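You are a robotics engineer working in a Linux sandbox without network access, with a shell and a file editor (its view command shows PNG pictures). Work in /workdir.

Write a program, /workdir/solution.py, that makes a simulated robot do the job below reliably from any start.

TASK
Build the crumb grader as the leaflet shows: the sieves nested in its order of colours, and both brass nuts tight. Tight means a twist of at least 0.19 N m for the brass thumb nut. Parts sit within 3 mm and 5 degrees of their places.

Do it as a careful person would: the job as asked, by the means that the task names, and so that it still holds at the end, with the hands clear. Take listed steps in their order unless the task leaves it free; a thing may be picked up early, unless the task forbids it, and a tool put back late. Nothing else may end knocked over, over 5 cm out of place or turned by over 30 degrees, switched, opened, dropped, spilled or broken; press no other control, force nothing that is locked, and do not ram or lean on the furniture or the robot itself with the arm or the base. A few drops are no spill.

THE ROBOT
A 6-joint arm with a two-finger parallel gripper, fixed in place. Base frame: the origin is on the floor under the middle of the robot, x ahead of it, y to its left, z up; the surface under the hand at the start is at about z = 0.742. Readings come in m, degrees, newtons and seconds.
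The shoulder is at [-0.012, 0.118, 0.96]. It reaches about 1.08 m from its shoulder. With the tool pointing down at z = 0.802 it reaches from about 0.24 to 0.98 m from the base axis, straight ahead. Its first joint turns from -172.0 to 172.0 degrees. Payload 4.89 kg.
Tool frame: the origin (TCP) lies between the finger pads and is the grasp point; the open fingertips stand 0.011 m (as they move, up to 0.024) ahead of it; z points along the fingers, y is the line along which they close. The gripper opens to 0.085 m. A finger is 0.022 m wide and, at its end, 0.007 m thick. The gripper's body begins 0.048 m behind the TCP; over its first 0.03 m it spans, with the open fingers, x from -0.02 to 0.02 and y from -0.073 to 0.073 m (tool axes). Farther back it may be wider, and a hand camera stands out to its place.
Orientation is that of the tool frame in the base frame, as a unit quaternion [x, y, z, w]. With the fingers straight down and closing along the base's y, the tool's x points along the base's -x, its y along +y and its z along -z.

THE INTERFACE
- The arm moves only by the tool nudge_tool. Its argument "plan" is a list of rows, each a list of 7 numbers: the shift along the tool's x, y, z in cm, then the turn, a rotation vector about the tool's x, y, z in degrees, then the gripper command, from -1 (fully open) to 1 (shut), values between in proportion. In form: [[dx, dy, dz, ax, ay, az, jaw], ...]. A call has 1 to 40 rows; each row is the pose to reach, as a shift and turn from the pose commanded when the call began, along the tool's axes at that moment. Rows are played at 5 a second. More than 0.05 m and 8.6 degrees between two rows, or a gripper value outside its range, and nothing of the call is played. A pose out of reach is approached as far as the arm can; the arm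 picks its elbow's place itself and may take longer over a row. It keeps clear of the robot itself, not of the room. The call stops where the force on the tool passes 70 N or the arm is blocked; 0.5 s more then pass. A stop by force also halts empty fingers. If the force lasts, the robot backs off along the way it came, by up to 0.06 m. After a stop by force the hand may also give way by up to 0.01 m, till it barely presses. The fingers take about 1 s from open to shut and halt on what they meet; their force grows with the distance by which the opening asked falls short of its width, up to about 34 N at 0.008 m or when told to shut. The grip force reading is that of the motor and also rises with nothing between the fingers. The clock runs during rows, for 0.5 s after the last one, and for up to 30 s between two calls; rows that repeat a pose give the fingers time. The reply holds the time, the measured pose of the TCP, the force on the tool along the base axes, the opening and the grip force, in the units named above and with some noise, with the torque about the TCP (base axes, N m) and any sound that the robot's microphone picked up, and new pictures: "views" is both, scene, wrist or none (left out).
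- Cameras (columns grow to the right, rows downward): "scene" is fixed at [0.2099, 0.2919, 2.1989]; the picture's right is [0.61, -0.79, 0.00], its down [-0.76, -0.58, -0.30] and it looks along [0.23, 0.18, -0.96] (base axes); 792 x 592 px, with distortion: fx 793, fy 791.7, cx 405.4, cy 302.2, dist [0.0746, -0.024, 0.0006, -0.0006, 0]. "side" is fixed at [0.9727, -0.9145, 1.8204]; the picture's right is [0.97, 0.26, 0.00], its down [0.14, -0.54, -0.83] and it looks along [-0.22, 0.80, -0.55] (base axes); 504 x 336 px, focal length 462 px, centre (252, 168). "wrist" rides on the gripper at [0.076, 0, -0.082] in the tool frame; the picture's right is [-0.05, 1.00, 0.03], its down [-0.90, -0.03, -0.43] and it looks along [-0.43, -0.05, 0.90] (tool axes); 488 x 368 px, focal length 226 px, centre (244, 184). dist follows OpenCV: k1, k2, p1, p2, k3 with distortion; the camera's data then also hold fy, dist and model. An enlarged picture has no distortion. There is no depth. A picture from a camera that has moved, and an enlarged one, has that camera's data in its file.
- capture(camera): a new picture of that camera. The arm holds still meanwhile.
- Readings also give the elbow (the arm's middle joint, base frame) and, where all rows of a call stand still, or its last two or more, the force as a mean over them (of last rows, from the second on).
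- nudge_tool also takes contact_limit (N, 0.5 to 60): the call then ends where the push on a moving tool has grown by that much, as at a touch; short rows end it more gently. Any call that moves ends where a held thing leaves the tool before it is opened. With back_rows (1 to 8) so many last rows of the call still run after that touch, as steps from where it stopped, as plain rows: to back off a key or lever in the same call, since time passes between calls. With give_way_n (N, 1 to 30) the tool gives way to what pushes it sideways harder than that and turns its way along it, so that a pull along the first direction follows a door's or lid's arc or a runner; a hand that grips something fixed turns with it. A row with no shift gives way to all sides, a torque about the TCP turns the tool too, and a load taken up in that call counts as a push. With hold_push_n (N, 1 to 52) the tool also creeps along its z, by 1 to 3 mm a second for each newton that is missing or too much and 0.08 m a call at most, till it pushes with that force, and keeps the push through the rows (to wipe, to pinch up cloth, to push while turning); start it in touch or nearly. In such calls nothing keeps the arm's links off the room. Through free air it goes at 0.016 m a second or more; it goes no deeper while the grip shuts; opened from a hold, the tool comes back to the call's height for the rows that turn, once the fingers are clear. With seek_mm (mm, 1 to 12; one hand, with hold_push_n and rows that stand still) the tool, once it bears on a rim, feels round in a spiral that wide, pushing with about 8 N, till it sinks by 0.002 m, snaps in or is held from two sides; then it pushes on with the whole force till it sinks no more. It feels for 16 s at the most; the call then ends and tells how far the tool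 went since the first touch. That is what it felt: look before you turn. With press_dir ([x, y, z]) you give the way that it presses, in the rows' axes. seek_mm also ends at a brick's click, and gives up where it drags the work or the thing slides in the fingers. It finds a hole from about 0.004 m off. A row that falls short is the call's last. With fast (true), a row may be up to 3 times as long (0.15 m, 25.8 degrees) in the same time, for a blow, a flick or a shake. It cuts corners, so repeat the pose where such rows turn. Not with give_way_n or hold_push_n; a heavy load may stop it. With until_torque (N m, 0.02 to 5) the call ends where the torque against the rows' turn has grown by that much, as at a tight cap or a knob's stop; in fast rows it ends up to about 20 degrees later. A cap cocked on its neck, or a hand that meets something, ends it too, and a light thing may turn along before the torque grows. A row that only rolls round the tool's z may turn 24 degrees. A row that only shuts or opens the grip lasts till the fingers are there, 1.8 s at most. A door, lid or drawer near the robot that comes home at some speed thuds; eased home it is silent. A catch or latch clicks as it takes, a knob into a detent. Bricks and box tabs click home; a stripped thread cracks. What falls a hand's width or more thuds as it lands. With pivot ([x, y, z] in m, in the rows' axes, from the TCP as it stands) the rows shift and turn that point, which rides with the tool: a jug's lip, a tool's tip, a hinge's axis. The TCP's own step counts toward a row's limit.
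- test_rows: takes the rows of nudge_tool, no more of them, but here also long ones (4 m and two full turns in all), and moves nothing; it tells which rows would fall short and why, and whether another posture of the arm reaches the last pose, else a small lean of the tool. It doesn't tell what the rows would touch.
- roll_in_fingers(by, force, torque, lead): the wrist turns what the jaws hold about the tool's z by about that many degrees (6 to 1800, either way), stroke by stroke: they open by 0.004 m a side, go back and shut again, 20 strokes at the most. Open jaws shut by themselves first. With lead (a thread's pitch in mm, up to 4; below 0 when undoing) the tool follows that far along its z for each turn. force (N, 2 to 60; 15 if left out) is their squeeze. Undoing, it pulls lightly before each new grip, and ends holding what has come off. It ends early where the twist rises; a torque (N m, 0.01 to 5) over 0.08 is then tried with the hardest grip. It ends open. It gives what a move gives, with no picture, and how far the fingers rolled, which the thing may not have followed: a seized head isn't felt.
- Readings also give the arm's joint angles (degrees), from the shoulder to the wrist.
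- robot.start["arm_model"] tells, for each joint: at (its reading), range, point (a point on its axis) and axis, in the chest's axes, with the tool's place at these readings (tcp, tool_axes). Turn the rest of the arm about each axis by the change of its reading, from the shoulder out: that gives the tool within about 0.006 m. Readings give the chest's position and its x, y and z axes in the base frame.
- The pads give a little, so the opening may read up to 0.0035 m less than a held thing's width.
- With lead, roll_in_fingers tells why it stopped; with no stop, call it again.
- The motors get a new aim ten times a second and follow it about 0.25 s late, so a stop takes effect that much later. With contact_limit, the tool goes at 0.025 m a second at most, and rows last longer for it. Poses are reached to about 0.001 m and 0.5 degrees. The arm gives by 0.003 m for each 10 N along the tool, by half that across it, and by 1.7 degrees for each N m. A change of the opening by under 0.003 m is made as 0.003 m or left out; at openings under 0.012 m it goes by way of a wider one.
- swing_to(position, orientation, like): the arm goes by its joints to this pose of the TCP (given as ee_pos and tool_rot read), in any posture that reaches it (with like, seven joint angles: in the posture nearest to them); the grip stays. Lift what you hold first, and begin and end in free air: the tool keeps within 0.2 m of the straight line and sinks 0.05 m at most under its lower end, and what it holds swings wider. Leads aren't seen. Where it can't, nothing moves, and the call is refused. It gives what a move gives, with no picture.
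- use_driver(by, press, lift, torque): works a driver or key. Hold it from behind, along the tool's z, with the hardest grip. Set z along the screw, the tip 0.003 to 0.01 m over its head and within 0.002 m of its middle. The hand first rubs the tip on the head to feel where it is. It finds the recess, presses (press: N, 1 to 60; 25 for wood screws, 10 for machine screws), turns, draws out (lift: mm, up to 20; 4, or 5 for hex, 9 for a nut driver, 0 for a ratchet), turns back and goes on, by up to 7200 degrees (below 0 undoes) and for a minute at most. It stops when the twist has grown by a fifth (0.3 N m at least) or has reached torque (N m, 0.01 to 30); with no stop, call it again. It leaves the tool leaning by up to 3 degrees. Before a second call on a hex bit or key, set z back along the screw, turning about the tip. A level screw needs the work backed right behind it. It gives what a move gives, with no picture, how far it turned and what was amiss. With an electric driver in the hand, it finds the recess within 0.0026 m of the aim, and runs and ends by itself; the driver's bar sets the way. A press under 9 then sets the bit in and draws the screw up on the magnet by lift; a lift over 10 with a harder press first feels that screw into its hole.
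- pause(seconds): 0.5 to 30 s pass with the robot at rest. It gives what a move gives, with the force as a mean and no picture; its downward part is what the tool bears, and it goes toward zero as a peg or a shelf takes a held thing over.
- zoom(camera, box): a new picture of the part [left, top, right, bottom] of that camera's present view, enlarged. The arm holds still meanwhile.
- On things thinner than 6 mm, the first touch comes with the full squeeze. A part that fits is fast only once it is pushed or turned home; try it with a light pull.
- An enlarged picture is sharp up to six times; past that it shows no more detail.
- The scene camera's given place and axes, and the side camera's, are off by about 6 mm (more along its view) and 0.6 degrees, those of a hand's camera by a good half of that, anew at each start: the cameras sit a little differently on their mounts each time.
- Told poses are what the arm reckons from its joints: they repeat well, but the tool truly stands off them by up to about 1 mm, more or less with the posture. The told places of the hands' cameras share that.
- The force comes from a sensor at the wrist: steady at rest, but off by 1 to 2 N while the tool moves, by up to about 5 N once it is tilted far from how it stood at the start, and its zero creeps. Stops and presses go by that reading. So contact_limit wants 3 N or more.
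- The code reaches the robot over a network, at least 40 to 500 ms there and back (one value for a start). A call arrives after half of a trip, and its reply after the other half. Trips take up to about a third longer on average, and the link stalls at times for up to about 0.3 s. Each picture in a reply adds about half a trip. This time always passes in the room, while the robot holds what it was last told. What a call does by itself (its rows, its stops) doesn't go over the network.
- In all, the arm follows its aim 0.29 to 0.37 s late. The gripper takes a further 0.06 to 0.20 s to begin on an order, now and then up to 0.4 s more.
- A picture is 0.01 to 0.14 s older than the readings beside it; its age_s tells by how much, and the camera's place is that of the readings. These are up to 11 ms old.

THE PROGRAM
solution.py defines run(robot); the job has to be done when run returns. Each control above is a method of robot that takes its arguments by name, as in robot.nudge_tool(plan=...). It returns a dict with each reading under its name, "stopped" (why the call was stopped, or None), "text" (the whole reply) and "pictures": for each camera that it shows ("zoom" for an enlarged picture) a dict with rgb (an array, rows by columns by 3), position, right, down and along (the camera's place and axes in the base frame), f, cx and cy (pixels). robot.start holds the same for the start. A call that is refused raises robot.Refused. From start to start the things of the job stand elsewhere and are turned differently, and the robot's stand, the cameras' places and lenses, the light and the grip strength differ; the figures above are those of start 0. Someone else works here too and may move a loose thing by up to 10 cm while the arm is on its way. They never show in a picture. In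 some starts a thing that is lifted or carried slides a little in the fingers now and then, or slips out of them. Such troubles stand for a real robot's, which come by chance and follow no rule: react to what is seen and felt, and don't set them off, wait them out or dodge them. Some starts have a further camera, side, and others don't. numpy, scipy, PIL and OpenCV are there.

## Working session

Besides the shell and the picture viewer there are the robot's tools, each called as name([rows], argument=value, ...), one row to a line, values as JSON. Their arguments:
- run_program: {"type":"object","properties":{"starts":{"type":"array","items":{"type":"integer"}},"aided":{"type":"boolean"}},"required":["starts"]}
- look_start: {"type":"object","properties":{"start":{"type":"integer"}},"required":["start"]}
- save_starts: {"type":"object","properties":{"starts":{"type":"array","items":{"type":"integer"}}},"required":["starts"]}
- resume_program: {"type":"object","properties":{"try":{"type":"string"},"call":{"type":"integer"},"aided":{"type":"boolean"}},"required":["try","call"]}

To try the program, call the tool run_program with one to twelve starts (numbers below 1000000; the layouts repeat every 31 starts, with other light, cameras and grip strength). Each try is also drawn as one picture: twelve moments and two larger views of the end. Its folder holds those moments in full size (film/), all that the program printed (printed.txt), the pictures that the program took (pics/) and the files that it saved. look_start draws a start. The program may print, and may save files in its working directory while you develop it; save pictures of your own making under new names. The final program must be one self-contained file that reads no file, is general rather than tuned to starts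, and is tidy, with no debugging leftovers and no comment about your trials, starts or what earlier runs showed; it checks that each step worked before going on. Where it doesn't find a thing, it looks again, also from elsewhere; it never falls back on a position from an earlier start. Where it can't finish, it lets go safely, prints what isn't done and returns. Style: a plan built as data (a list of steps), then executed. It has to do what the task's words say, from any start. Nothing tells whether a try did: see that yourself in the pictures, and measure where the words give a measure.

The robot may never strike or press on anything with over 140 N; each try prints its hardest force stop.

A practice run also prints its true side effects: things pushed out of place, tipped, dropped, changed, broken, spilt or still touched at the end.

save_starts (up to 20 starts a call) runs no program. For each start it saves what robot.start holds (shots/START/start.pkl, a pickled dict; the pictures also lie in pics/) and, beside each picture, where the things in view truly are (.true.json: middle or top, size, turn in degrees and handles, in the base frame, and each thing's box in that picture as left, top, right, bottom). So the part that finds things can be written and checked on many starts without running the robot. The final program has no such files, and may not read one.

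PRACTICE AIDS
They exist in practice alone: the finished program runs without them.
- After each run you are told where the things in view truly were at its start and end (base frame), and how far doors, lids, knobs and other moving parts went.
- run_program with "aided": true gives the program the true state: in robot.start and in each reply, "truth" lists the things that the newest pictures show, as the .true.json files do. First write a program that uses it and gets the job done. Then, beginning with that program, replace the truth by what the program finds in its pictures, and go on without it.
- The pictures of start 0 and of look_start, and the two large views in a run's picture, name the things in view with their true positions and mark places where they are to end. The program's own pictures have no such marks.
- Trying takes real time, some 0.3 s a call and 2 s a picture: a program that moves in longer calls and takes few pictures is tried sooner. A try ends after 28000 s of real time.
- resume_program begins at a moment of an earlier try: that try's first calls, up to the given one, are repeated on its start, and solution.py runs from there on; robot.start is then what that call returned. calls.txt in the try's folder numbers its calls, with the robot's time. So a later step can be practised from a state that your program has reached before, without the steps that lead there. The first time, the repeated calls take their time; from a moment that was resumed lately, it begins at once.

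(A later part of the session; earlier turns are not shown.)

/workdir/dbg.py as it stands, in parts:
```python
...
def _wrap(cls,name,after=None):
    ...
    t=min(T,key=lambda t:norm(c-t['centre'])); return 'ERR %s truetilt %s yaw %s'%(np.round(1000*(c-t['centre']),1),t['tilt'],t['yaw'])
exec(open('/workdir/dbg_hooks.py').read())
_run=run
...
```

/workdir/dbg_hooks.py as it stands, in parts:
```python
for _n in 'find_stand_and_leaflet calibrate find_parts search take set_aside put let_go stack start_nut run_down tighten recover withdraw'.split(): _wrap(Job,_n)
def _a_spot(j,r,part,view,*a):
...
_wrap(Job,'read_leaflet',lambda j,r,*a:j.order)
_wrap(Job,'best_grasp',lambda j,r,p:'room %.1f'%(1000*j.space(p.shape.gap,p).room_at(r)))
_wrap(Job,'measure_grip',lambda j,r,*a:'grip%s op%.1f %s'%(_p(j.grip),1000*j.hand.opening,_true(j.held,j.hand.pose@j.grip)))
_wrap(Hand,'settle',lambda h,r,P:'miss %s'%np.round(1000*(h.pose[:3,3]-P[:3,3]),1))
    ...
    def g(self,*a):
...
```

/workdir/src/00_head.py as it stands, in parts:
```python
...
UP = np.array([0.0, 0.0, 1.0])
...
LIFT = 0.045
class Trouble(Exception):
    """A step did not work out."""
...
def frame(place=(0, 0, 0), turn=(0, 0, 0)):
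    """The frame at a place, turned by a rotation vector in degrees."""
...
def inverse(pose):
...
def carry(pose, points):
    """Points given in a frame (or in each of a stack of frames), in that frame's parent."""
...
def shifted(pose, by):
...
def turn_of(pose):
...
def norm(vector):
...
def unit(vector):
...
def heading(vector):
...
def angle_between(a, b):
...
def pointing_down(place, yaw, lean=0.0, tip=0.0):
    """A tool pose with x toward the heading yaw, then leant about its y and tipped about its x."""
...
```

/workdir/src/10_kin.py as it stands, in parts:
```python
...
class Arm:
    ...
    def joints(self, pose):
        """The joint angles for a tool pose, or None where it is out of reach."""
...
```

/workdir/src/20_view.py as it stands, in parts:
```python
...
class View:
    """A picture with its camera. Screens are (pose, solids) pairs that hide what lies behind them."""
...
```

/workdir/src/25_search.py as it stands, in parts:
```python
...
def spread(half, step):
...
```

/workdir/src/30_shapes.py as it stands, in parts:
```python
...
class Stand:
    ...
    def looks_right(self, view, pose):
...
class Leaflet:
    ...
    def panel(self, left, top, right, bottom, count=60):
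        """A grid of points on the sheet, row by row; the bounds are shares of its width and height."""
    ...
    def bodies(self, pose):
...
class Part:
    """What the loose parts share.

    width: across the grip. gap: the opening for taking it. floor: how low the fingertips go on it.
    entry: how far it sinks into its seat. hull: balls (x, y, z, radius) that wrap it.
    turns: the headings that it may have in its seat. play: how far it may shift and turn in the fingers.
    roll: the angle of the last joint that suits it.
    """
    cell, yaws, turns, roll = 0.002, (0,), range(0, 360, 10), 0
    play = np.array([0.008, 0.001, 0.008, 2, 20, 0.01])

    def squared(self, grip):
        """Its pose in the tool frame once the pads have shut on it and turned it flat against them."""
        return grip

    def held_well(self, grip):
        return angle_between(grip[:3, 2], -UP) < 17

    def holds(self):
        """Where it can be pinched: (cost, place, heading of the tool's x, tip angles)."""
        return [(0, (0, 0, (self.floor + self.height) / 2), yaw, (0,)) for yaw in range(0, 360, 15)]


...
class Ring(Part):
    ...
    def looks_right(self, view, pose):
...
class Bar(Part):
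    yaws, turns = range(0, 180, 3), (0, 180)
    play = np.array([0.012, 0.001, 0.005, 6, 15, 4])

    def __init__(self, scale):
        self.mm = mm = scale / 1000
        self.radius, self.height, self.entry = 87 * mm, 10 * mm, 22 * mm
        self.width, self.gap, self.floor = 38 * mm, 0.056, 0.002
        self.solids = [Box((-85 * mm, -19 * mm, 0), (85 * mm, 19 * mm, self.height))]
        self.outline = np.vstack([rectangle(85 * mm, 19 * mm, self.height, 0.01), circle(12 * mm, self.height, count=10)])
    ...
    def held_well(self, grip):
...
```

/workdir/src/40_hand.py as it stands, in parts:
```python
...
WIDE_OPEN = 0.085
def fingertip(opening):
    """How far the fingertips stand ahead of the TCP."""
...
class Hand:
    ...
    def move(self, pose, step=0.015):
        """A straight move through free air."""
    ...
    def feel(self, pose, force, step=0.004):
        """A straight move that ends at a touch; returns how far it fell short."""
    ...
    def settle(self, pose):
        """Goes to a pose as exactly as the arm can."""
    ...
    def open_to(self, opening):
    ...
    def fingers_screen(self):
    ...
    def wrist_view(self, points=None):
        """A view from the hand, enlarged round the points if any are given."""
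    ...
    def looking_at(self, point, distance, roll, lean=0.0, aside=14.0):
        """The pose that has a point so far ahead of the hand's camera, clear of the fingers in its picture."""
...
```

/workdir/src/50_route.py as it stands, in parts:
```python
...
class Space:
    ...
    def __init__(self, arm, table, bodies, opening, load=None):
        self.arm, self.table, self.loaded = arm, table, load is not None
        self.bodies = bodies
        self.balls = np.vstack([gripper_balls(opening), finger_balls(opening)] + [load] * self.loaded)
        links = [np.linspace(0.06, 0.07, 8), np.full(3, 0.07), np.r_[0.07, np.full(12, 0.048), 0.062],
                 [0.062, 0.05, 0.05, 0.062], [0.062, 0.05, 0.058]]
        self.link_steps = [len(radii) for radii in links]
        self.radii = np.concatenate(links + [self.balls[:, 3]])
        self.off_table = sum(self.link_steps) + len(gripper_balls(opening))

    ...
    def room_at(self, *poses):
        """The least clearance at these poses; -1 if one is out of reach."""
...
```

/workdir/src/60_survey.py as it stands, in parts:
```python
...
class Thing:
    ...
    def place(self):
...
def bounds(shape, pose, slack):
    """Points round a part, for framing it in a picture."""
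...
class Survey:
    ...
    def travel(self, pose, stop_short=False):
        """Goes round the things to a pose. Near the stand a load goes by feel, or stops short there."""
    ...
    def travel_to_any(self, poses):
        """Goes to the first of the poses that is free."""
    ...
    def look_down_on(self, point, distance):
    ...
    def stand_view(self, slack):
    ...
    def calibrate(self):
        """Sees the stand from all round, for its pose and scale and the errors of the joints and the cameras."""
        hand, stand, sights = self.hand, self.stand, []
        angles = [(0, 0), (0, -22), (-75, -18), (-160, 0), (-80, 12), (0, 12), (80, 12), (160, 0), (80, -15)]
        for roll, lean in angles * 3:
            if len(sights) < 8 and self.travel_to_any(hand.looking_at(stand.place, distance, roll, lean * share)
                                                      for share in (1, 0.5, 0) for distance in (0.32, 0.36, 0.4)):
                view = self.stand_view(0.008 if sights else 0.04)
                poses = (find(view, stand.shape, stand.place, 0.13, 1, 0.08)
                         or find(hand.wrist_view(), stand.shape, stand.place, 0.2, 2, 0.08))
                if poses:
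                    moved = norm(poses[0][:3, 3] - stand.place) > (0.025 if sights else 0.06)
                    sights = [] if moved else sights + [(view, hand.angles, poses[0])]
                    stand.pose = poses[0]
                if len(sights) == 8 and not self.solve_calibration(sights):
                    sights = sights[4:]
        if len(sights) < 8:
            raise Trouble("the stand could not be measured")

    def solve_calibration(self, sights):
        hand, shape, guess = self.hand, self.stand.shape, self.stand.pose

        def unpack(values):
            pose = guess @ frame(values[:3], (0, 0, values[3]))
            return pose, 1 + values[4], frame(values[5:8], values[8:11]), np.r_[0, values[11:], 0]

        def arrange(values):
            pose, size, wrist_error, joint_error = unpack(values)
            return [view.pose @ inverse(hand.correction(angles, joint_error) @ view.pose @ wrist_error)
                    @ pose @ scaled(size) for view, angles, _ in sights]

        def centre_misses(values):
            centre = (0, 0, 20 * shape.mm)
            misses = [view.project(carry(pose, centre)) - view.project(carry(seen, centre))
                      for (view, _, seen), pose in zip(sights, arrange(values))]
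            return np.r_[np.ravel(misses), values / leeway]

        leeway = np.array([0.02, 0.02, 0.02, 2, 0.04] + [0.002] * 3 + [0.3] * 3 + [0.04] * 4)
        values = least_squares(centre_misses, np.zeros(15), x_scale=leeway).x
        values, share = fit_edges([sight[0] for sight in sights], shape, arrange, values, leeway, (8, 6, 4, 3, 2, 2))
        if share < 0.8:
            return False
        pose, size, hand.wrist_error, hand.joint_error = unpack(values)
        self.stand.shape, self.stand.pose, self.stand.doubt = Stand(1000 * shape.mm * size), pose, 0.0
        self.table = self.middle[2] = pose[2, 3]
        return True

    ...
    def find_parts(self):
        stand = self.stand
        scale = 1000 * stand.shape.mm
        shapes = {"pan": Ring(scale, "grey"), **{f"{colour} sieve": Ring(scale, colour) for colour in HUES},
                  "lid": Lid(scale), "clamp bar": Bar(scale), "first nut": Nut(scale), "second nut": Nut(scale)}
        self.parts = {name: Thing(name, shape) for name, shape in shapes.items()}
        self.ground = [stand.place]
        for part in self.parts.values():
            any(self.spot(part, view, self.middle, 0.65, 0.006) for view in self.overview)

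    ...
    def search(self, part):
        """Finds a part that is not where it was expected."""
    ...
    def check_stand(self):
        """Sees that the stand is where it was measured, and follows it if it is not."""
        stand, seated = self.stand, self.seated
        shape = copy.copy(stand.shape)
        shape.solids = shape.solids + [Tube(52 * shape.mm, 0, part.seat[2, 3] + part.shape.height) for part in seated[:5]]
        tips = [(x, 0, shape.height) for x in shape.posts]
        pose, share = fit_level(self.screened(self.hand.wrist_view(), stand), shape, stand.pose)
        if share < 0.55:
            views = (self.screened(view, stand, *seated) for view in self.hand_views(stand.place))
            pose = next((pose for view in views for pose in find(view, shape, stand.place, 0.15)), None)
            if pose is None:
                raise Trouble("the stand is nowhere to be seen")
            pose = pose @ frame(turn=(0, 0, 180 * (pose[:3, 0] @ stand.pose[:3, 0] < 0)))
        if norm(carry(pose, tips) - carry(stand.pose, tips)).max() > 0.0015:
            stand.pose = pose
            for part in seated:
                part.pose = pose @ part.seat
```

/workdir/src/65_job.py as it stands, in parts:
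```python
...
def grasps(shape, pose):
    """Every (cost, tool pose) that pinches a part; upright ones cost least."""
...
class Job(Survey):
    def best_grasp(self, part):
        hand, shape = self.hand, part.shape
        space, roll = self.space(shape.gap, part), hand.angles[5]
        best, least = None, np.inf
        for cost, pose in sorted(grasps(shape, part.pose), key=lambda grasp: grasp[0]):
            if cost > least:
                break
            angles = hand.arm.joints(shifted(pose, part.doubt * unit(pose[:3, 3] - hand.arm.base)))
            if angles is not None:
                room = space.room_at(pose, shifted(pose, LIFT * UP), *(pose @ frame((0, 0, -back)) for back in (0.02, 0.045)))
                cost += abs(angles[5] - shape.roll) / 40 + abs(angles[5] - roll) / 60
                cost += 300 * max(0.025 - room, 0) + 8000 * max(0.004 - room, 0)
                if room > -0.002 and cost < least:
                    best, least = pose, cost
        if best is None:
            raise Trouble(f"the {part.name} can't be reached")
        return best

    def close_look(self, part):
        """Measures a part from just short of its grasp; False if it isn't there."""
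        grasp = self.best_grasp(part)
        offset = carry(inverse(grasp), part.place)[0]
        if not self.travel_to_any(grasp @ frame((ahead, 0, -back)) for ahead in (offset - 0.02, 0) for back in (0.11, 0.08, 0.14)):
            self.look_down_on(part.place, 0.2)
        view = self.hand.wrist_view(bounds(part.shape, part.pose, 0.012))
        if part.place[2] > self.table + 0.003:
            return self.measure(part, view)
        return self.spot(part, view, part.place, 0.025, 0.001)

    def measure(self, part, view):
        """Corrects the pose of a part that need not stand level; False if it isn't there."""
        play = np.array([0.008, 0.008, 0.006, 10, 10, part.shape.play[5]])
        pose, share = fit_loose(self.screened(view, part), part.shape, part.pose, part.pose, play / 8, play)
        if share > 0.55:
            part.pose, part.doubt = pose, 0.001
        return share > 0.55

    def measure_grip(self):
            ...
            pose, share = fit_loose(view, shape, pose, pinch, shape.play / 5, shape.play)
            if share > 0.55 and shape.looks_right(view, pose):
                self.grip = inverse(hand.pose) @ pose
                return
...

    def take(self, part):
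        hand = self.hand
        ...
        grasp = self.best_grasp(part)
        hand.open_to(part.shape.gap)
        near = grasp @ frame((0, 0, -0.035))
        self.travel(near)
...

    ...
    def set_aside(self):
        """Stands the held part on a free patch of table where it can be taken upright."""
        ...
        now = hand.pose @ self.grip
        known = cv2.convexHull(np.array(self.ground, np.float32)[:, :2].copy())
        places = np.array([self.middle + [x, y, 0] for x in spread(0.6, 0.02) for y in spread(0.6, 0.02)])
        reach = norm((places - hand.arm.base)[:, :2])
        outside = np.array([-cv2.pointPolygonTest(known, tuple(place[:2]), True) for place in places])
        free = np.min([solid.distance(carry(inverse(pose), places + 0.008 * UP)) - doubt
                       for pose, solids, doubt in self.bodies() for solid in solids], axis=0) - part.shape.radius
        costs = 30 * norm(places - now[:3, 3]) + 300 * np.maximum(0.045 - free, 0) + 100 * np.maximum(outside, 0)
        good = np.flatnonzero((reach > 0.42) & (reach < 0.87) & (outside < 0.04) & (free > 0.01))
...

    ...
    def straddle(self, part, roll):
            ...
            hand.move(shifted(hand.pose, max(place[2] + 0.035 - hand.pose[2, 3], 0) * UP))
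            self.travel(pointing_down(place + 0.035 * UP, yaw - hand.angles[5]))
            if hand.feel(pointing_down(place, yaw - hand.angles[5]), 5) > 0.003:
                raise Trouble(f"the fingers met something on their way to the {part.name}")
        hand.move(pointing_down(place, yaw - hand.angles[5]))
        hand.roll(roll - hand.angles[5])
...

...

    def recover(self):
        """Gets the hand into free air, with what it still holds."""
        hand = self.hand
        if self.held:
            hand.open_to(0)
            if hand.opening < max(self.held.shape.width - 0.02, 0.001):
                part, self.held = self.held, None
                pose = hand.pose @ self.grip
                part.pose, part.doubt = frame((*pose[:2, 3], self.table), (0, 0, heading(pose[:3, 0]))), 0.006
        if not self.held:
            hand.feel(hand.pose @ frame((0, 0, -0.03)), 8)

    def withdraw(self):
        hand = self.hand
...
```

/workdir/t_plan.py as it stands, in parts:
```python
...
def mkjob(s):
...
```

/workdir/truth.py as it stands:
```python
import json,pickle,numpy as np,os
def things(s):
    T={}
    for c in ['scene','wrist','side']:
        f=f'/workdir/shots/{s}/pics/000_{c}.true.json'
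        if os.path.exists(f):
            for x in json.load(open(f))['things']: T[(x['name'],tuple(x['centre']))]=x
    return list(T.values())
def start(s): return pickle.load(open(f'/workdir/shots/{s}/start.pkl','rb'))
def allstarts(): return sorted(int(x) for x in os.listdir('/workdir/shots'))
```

```bash
cd /workdir; cat > t_cal.py <<'EOF'
from dev import *
from truth import *
class R: pass
for s in (2,3,26,13):
    S,st,_=pickle.load(open(f'runs/018_start{s}/cal.pkl','rb')); T=[t for t in things(s) if 'stand' in t['name']][0]; B=[t for t in things(s) if 'bar' in t['name']][0]
    ts=(T['size'][0]+T['size'][1]+B['size'][0])/.49
    print(s,'true s %.3f z %.0f'%(ts,1000*T['foot_top_z'][0]))
    for idx in (range(12),range(8),[0,1,2,3,6,7,8,9],[1,3,5,7,9,10],[0,2,4,6,8,11]):
        r=R(); r.start=st; j=Job(r); sights=[]
        for i in idx:
            p,rd,P=S[i]; j.hand.reading=rd; sights.append((View(p,[j.hand.fingers_screen()]),j.hand.angles,P))
        j.stand.pose=P; ok=j.solve_calibration(sights)
        print('  ',ok,'ds %.3f'%(1000*j.stand.shape.mm-ts),np.round(1000*(j.stand.place-[*T['centre'][:2],T['foot_top_z'][0]]),1),np.round(1000*j.hand.wrist_error[:3,3],1),np.round(turn_of(j.hand.wrist_error),2),np.round(j.hand.joint_error[1:5],2))
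EOF
export OPENBLAS_NUM_THREADS=1; python3 t_cal.py
```

```text
2 true s 0.959 z 744
   True ds 0.001 [-0.6  0.2  0.4] [ 2.3 -3.2  6.1] [ 0.2   0.04 -0.24] [ 0.01  0.02 -0.05  0.05]
   True ds 0.001 [-0.7  0.2  0.3] [ 2.4 -3.1  6. ] [ 0.21  0.05 -0.25] [ 0.02  0.03 -0.05  0.05]
   True ds 0.002 [-0.7  0.1  0.5] [ 2.3 -2.9  5.7] [ 0.21  0.07 -0.28] [ 0.02  0.02 -0.06  0.06]
   True ds 0.009 [-0.7  0.4 -0.2] [ 2.3 -3.   4.3] [ 0.16  0.06 -0.24] [ 0.01  0.04 -0.03  0.01]
   True ds 0.001 [-0.6  0.2  0.4] [ 2.3 -3.3  5.8] [ 0.17  0.04 -0.24] [ 0.02  0.05 -0.03  0.05]
3 true s 1.000 z 747
   True ds -0.003 [ 0.5 -0.  -0.9] [-2.7  0.1 -0.3] [-0.11  0.02 -0.01] [ 0.01  0.08  0.12 -0.05]
   True ds -0.003 [ 0.5  0.  -1.1] [-2.8  0.1 -0.3] [-0.13  0.03 -0.03] [ 0.03  0.08  0.12 -0.05]
   True ds -0.002 [ 0.7  0.1 -1. ] [-2.7  0.2 -0.6] [-0.11  0.02 -0.02] [ 0.04  0.07  0.13 -0.05]
   True ds -0.006 [ 0.7 -0.  -0.2] [-2.8  0.   0.3] [-0.12  0.05  0.  ] [-0.02  0.02  0.02 -0.03]
   True ds -0.002 [ 0.5 -0.3 -0.1] [-2.6  0.3 -0.6] [-0.1   0.   -0.03] [-0.01 -0.02 -0.01 -0.03]
26 true s 0.957 z 741
   True ds -0.001 [-0.2 -0.1 -0.7] [0.8 1.2 3.3] [0.3  0.07 0.34] [ 0.02  0.03 -0.07 -0.07]
   True ds -0.002 [-0.  -0.2 -0.5] [0.8 1.2 3.4] [0.28 0.07 0.32] [ 0.05  0.01 -0.06 -0.07]
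   True ds -0.001 [-0.2 -0.1 -0.8] [0.9 1.1 3.5] [0.29 0.05 0.36] [ 0.02  0.04 -0.06 -0.07]
   True ds 0.006 [-0.3 -0.5 -0.8] [0.7 1.6 1.5] [0.29 0.1  0.35] [ 0.02  0.04 -0.05 -0.01]
   True ds -0.001 [-0.2 -0.2 -0.9] [0.8 1.3 3.5] [0.31 0.07 0.33] [ 0.03  0.02 -0.06 -0.06]
13 true s 0.941 z 739
   True ds 0.001 [-0.3 -0.2 -0.2] [ 2.8  1.9 -2.9] [-0.16 -0.05  0.3 ] [-0.02  0.02  0.08 -0.01]
   True ds 0.000 [-0.3 -0.2  0. ] [ 2.8  1.9 -2.6] [-0.14 -0.06  0.36] [-0.03  0.01  0.05 -0.  ]
   True ds 0.001 [-0.3 -0.3  0.2] [ 2.8  2.2 -3.2] [-0.13 -0.06  0.33] [-0.01 -0.    0.04 -0.01]
   True ds 0.005 [-0.2 -0.2 -0. ] [ 2.6  2.2 -4.1] [-0.14 -0.    0.17] [-0.04 -0.02  0.02 -0.  ]
   True ds 0.000 [-0.1 -0.3  0.1] [ 2.9  1.7 -2.8] [-0.18 -0.06  0.28] [-0.01 -0.01  0.06  0.  ]
```

```bash
cd /workdir && python3 - <<'EOF'
f='src/60_survey.py'; s=open(f).read()
a=s.index("        angles = [(0, 0), (0, -22)"); b=s.index("                view = self.stand_view(")
s=s[:a]+'''        viewpoints = [(0, 0, 0.48, 14), (0, -22, 0.3, 14), (-75, -18, 0.46, 5), (-160, 0, 0.28, 14), (-160, 0, 0.48, 20),
                      (-80, 12, 0.29, 14), (0, 12, 0.46, 5), (80, 12, 0.29, 20), (160, 0, 0.48, 8), (80, -15, 0.3, 14)]
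        for roll, lean, distance, aside in viewpoints * 2:
            if len(sights) < 8 and self.travel_to_any(hand.looking_at(stand.place, distance + more, roll, lean * share, aside)
                                                      for share in (1, 0.5, 0) for more in (0, 0.03, -0.04, 0.07, -0.09)):
'''+s[b:]
s=s.replace('''"""Sees the stand from all round, for its pose and scale and the errors of the joints and the cameras."""''','''"""Sees the stand from near and far, for its pose and scale and the errors of the joints and the hand's camera."""''')
s=s.replace("                    stand.pose = poses[0]\n","                    stand.pose, stand.doubt = poses[0], 0.015\n")
s=s.replace("+ [0.002] * 3 + [0.3] * 3","+ [0.003, 0.003, 0.005] + [0.3] * 3")
s=s.replace('''        if share < 0.55:
            views =''','''        if share < 0.6:
            views =''')
s=s.replace('''            pose = pose @ frame(turn=(0, 0, 180 * (pose[:3, 0] @ stand.pose[:3, 0] < 0)))
        if norm(carry(pose, tips) - carry(stand.pose, tips)).max() > 0.0015:''','''            pose = pose @ frame(turn=(0, 0, 180 * (pose[:3, 0] @ stand.pose[:3, 0] < 0)))
        if norm(carry(pose, tips) - carry(stand.pose, tips)).max() > (0.0012 if share > 0.92 else 0.003):''')
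s=s.replace("        self.ground = [stand.place]\n","        self.ground = [stand.place, *carry(self.leaflet.pose, self.leaflet.shape.panel(0, 0, 1, 1, 2))]\n")
open(f,'w').write(s)
f='src/50_route.py'; s=open(f).read(); s=s.replace("np.full(12, 0.048)","np.full(16, 0.042)"); open(f,'w').write(s)
f='src/30_shapes.py'; s=open(f).read()
s=s.replace("roll: the angle of the last joint that suits it.","roll: the angle of the last joint that suits it. hook: a place in it by which it can be dragged.")
s=s.replace("cell, yaws, turns, roll = 0.002, (0,), range(0, 360, 10), 0","cell, yaws, turns, roll, hook = 0.002, (0,), range(0, 360, 10), 0, None")
s=s.replace("yaws, turns = range(0, 180, 3), (0, 180)","yaws, turns, hook = range(0, 180, 3), (0, 180), (0, 0, 0.0035)")
open(f,'w').write(s)
f='src/65_job.py'; s=open(f).read()
a=s.index("    def best_grasp"); b=s.index("        view = self.hand.wrist_view(bounds(part.shape, part.pose, 0.012))")
s=s[:a]+'''    def best_grasp(self, part, choices=None):
        """Of the grasps of a part, the best one that the arm has room for; or None."""
        hand, shape = self.hand, part.shape
        space, roll = self.space(shape.gap, part), hand.angles[5]
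        best, least = None, np.inf
        for cost, pose in sorted(choices or grasps(shape, part.pose), key=lambda grasp: grasp[0]):
            if cost > least:
                break
            angles = hand.arm.joints(shifted(pose, part.doubt * unit(pose[:3, 3] - hand.arm.base)))
            if angles is not None:
                room = space.room_at(pose, shifted(pose, LIFT * UP), *(pose @ frame((0, 0, -back)) for back in (0.02, 0.045)))
                cost += abs(angles[5] - shape.roll) / 40 + abs(angles[5] - roll) / 60
                cost += 300 * max(0.025 - room, 0) + 8000 * max(0.004 - room, 0)
                if room > -0.002 and cost < least:
                    best, least = pose, cost
        return best

    def close_look(self, part):
        """Measures a part from just short of its grasp, or else from above; False if it isn't there."""
        grasp = self.best_grasp(part)
        if grasp is None or not self.travel_to_any(grasp @ frame((ahead, 0, -back)) for back in (0.11, 0.08, 0.14)
                                                   for ahead in (carry(inverse(grasp), part.place)[0] - 0.02, 0)):
            self.look_down_on(part.place, 0.2)
'''+s[b:]
s=s.replace("            if share > 0.55 and shape.looks_right(view, pose):","            if share > 0.55:")
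a=s.index("    def take(self, part):"); b=s.index("        hand.open_to(part.shape.gap)\n        near")
s=s[:a]+'''    def locate(self, part):
        self.hand.open_to(WIDE_OPEN)
        for _ in range(4):
            if part.pose is not None and self.close_look(part):
                return
            self.search(part)
        raise Trouble(f"the {part.name} could not be measured")

    def free_table(self, places, *without):
        """For places on the table: the gap to the nearest thing, and how far each lies outside the known table."""
        known = cv2.convexHull(np.array(self.ground, np.float32)[:, :2].copy())
        gaps = [solid.distance(carry(inverse(pose), places)) - doubt
                for pose, solids, doubt in self.bodies(*without) for solid in solids]
        return np.min(gaps, axis=0), np.array([-cv2.pointPolygonTest(known, tuple(place[:2]), True) for place in places])

    def drags(self, part):
        """Ways to drag a part to where it can be held well, short ones first: (tool pose in its hook, shift)."""
        shape, space = part.shape, self.space(0.001, part)
        good = [(cost, pose) for cost, pose in grasps(shape, part.pose) if cost == 0]
        hooks = [pointing_down((0, 0, 0), yaw, lean) for lean in (28, -28, 38, -38, 48, -48) for yaw in range(0, 360, 20)]
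        hooks = [shifted(tool, carry(part.pose, shape.hook) - carry(tool, (-0.011 * np.sign(tool[2, 0]), 0, fingertip(0))))
                 for tool in hooks]
        for length, bearing in itertools.product((0.04, 0.06, 0.08, 0.11, 0.14, 0.17, 0.21), range(0, 360, 15)):
            way = frame(turn=(0, 0, bearing))[:3, 0]
            swept = np.vstack([carry(part.pose, shape.hull[::2, :3]) + far * way for far in np.arange(length, 0.01, -0.02)])
            free, outside = self.free_table(swept, part)
            if free.min() > 0.012 and outside.mean() < 0.04 and self.best_grasp(
                    part, [(cost, shifted(pose, (length - 0.02) * way)) for cost, pose in good]) is not None:
                for tool in hooks:
                    poses = [shifted(tool, far * way + high * UP) for far in np.linspace(0, length, 4) for high in (0, LIFT)]
                    if tool[:3, 2] @ way < 0.1 and space.room_at(*poses) > 0.005:
                        yield tool, length * way

    def drag(self, part, tool, shift):
        hand = self.hand
        hand.open_to(0)
        self.travel(shifted(tool, LIFT * UP))
        hand.settle(shifted(tool, 0.015 * UP))
        if hand.feel(tool, 4, 0.002) < 0.003:
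            hand.feel(shifted(tool, shift), 10)
            part.pose, part.doubt = shifted(part.pose, (hand.pose - tool)[:3, 3] * [1, 1, 0]), 0.006
        hand.move(shifted(hand.pose, LIFT * UP), 0.01)

    def take(self, part):
        hand = self.hand
        for drags_left in (2, 1, 0):
            self.locate(part)
            grasp = self.best_grasp(part)
            awkward = grasp is None or not part.shape.held_well(inverse(grasp) @ part.pose)
            drag = drags_left and awkward and part.shape.hook and next(self.drags(part), None)
            if not drag:
                break
            self.drag(part, *drag)
        if grasp is None:
            raise Trouble(f"the {part.name} can't be reached")
'''+s[b:]
a=s.index("        known = cv2.convexHull(np.array(self.ground, np.float32)[:, :2].copy())\n        places"); b=s.index("        costs = 30 *")
s=s[:a]+'''        places = np.array([self.middle + [x, y, 0] for x in spread(0.6, 0.02) for y in spread(0.6, 0.02)])
        reach = norm((places - hand.arm.base)[:, :2])
        free, outside = self.free_table(places + 0.008 * UP)
        free -= part.shape.radius
'''+s[b:]
s=s.replace('''            self.travel(pointing_down(place + 0.035 * UP, yaw - hand.angles[5]))
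''','''            self.travel(pointing_down(place + 0.035 * UP, yaw - hand.angles[5]))
            self.check_stand()
            place[:2] = part.place[:2]
''')
a=s.index("    def recover"); b=s.index("    def withdraw")
s=s[:a]+'''    def recover(self):
        """Gets the hand empty and into free air."""
        hand, part = self.hand, self.held
        if part:
            hand.open_to(0)
            if hand.opening > max(part.shape.width - 0.02, 0.001):
                return self.set_aside()
            pose, self.held = hand.pose @ self.grip, None
            part.pose, part.doubt = frame((*pose[:2, 3], self.table), (0, 0, heading(pose[:3, 0]))), 0.006
        hand.feel(hand.pose @ frame((0, 0, -0.03)), 8)

'''+s[b:]
open(f,'w').write(s)
s=open('dbg_hooks.py').read()
s=s.replace("_wrap(Job,'best_grasp',lambda j,r,p:'room %.1f'%(1000*j.space(p.shape.gap,p).room_at(r)))\n","").replace("take set_aside","take drag set_aside")
open('dbg_hooks.py','w').write(s)
EOF
cat > t_tmp.py <<'EOF'
from t_plan import *
for s in (3,4,7,8,12,13,17,18,21,23,24,25,26,30):
    j=mkjob(s); b=j.parts['clamp bar0']; b.doubt=.001; j.ground+=list(carry(j.leaflet.pose,j.leaflet.shape.panel(0,0,1,1,2)))
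    if s==26: l=j.parts['sieve lid0']; g=j.best_grasp(l); print('lid',g is not None and (angle_between(g[:3,2],-UP),j.space(.04,l).room_at(g)))
    for p in list(j.parts.values())[:6]: p.pose=None
    t=time.time(); d=next(j.drags(b),None); print(s,d and ('slant%.0f'%angle_between(d[0][:3,2],-UP),d[1],j.hand.arm.joints(d[0]).round()),'%.1fs'%(time.time()-t))
EOF
export OPENBLAS_NUM_THREADS=1; python3 t_tmp.py
```

```text
3 ('slant28', array([-0.0566, -0.0566,  0.    ]), array([  77.,   79.,   24.,  118.,  113., -127.])) 0.1s
4 ('slant28', array([-0.08,  0.  ,  0.  ]), array([  21.,   70.,   44.,  140.,  100., -161.])) 0.1s
7 ('slant28', array([-0.1063,  0.0285,  0.    ]), array([  3.,  76.,  29., 121.,  67., 126.])) 0.1s
8 ('slant28', array([-0.14,  0.  ,  0.  ]), array([ 22.,  80.,  26., 132.,  81., 164.])) 0.1s
12 ('slant28', array([-0.052, -0.03 ,  0.   ]), array([  64.,   77.,   27.,  117.,  115., -119.])) 0.1s
13 ('slant28', array([-0.0778, -0.0778,  0.    ]), array([  67.,   79.,   25.,  130.,  102., -156.])) 0.1s
17 ('slant28', array([-0.0778, -0.0778,  0.    ]), array([  65.,   78.,   29.,  133.,  102., -157.])) 0.1s
18 ('slant28', array([-0.0566, -0.0566,  0.    ]), array([  72.,   77.,   27.,  122.,  112., -131.])) 0.1s
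21 ('slant28', array([-0.1063, -0.0285,  0.    ]), array([  49.,   77.,   32.,  134.,  103., -154.])) 0.1s
23 ('slant28', array([-0.0953, -0.055 ,  0.    ]), array([  68.,   82.,   17.,  119.,  111., -135.])) 0.1s
24 ('slant28', array([-0.0566, -0.0566,  0.    ]), array([  69.,   78.,   27.,  124.,  111., -135.])) 0.1s
25 ('slant28', array([-0.052, -0.03 ,  0.   ]), array([  67.,   79.,   21.,  112.,  116., -115.])) 0.1s
lid (np.float64(14.999999999999996), np.float64(-0.0006241311241621181))
26 None 0.1s
30 ('slant28', array([-0.1642, -0.044 ,  0.    ]), array([  62.,   79.,   27.,  127.,  108., -141.])) 0.1s
```

```bash
cd /workdir && cat > t_tmp.py <<'EOF'
from t_plan import *
j=mkjob(26); j.leaflet.doubt=.005; b=j.parts['clamp bar0']; b.doubt=.001; j.ground+=list(carry(j.leaflet.pose,j.leaflet.shape.panel(0,0,1,1,2)))
for p in list(j.parts.values())[:6]: p.pose=None
sp=j.space(.001,b); R=[]
for lean in (20,28,38,48,58,-20,-28,-38,-48,-58):
  for yaw in range(0,360,10):
    t=pointing_down((0,0,0),yaw,lean); t=shifted(t,carry(b.pose,b.shape.hook)-carry(t,(-.011*np.sign(t[2,0]),0,fingertip(0)))); r=sp.room_at(t,shifted(t,LIFT*UP))
    if r>-1: R.append((round(r*1000),lean,round(heading(t[:3,2])),list(j.hand.arm.joints(t).round().astype(int).tolist())))
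print(sorted(R)[-8:])
G=list(grasps(b.shape,b.pose))
for dy in (.15,.1,.05,0,-.05):
    out=[]
    for dx in (-.25,-.2,-.15,-.1,-.05,0,.05):
        sh=np.array([dx,dy,0]); g=j.best_grasp(b,[(c,shifted(p,sh)) for c,p in G]); free,o=j.free_table(carry(b.pose,b.shape.hull[:,:3])+sh,b)
        out.append(('----' if g is None else 's%2.0f o%2.0f'%(angle_between(g[:3,2],-UP),abs(1000*(inverse(g)@shifted(b.pose,sh))[0,3]))).ljust(8)+'f%3.0f t%3.0f'%(min(free.min()*1000,99),o.mean()*1000))
    print(dy,' | '.join(out))
EOF
export OPENBLAS_NUM_THREADS=1; python3 t_tmp.py
```

```text
[(-41, -58, -50, [-67, 85, 34, 175, 75, -9]), (-41, 58, -50, [-67, 85, 34, 175, 75, 171]), (-20, -48, -30, [-71, 87, 21, 148, 61, -30]), (-20, 48, -30, [-71, 87, 21, 148, 61, 150]), (-19, -58, -40, [-70, 86, 31, 171, 65, -17]), (-19, -58, -30, [-72, 88, 25, 163, 56, -25]), (-17, 58, -40, [-70, 86, 31, 171, 65, 163]), (-8, 58, -30, [-72, 88, 25, 163, 56, 155])]
0.15 s 4 o 0 f -5 t 70 | ----    f -5 t 32 | ----    f -4 t -4 | ----    f -4 t-39 | ----    f -4 t-73 | ----    f 30 t-92 | ----    f 80 t-58
0.1 s 4 o 0 f 19 t101 | ----    f 23 t 67 | ----    f 27 t 32 | ----    f 31 t -3 | ----    f 35 t-37 | ----    f 52 t-58 | ----    f 92 t-26
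0.05 s 0 o 0 f 69 t137 | s 4 o 0 f 73 t103 | ----    f 77 t 68 | ----    f 81 t 33 | ----    f 85 t -1 | ----    f 96 t-24 | ----    f 99 t  6
0 s 0 o24 f 99 t173 | s 4 o48 f 99 t139 | ----    f 99 t104 | ----    f 99 t 69 | ----    f 99 t 35 | ----    f 99 t 13 | ----    f 99 t 38
-0.05 s 0 o69 f 99 t209 | s 9 o47 f 99 t175 | s50 o35 f 99 t140 | ----    f 99 t106 | ----    f 99 t 74 | ----    f 99 t 55 | ----    f 99 t 73
```

```bash
cd /workdir && cat > t_tmp.py <<'EOF'
from t_plan import *
j=mkjob(26); j.leaflet.doubt=.005; b=j.parts['clamp bar0']; b.doubt=.001
for p in list(j.parts.values())[:6]: p.pose=None
sp=j.space(.001,b)
C=[(x,y,fingertip(0)) for x in (-.011,.011) for y in (-.007,.007)]
for el in (14,6):
 j.hand.arm.limits[2,0]=el
 for along in (0,.067):
  R=[]
  for slant in range(30,66,4):
   for hd in range(-60,31,6):
    for spin in range(0,360,30):
     t=pointing_down((0,0,0),hd,slant)@frame(turn=(0,0,spin)); c=carry(t,C); t=shifted(t,carry(b.pose,(along,0,.0035))-c[c[:,2]<c[:,2].min()+.001].mean(0)); r=sp.room_at(t,shifted(t,.02*UP))
     if r>-1: R.append((round(r*1000),slant,round(heading(t[:3,2])),spin,j.hand.arm.joints(t).round().astype(int).tolist()))
  print(el,along,sorted(R)[-2:],'| flat',sorted(r for r in R if r[3]%180==0)[-2:])
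EOF
export OPENBLAS_NUM_THREADS=1; python3 t_tmp.py
```

```text
14 0 [(-2, 54, -30, 270, [-71, 87, 26, 158, 58, 63]), (-2, 54, -30, 300, [-71, 86, 27, 159, 58, 93])] | flat [(-4, 58, -36, 0, [-71, 86, 29, 169, 61, 160]), (-3, 54, -30, 0, [-71, 87, 25, 158, 58, 153])]
14 0.067 [(25, 54, 0, 0, [-75, 81, 32, 133, 39, 115]), (25, 54, 6, 0, [-75, 84, 22, 119, 37, 105])] | flat [(25, 54, 0, 0, [-75, 81, 32, 133, 39, 115]), (25, 54, 6, 0, [-75, 84, 22, 119, 37, 105])]
6 0 [(-2, 54, -30, 270, [-71, 87, 26, 158, 58, 63]), (-2, 54, -30, 300, [-71, 86, 27, 159, 58, 93])] | flat [(-4, 58, -36, 0, [-71, 86, 29, 169, 61, 160]), (-3, 54, -30, 0, [-71, 87, 25, 158, 58, 153])]
6 0.067 [(25, 54, 0, 0, [-75, 81, 32, 133, 39, 115]), (25, 54, 6, 0, [-75, 84, 22, 119, 37, 105])] | flat [(25, 54, 0, 0, [-75, 81, 32, 133, 39, 115]), (25, 54, 6, 0, [-75, 84, 22, 119, 37, 105])]
```

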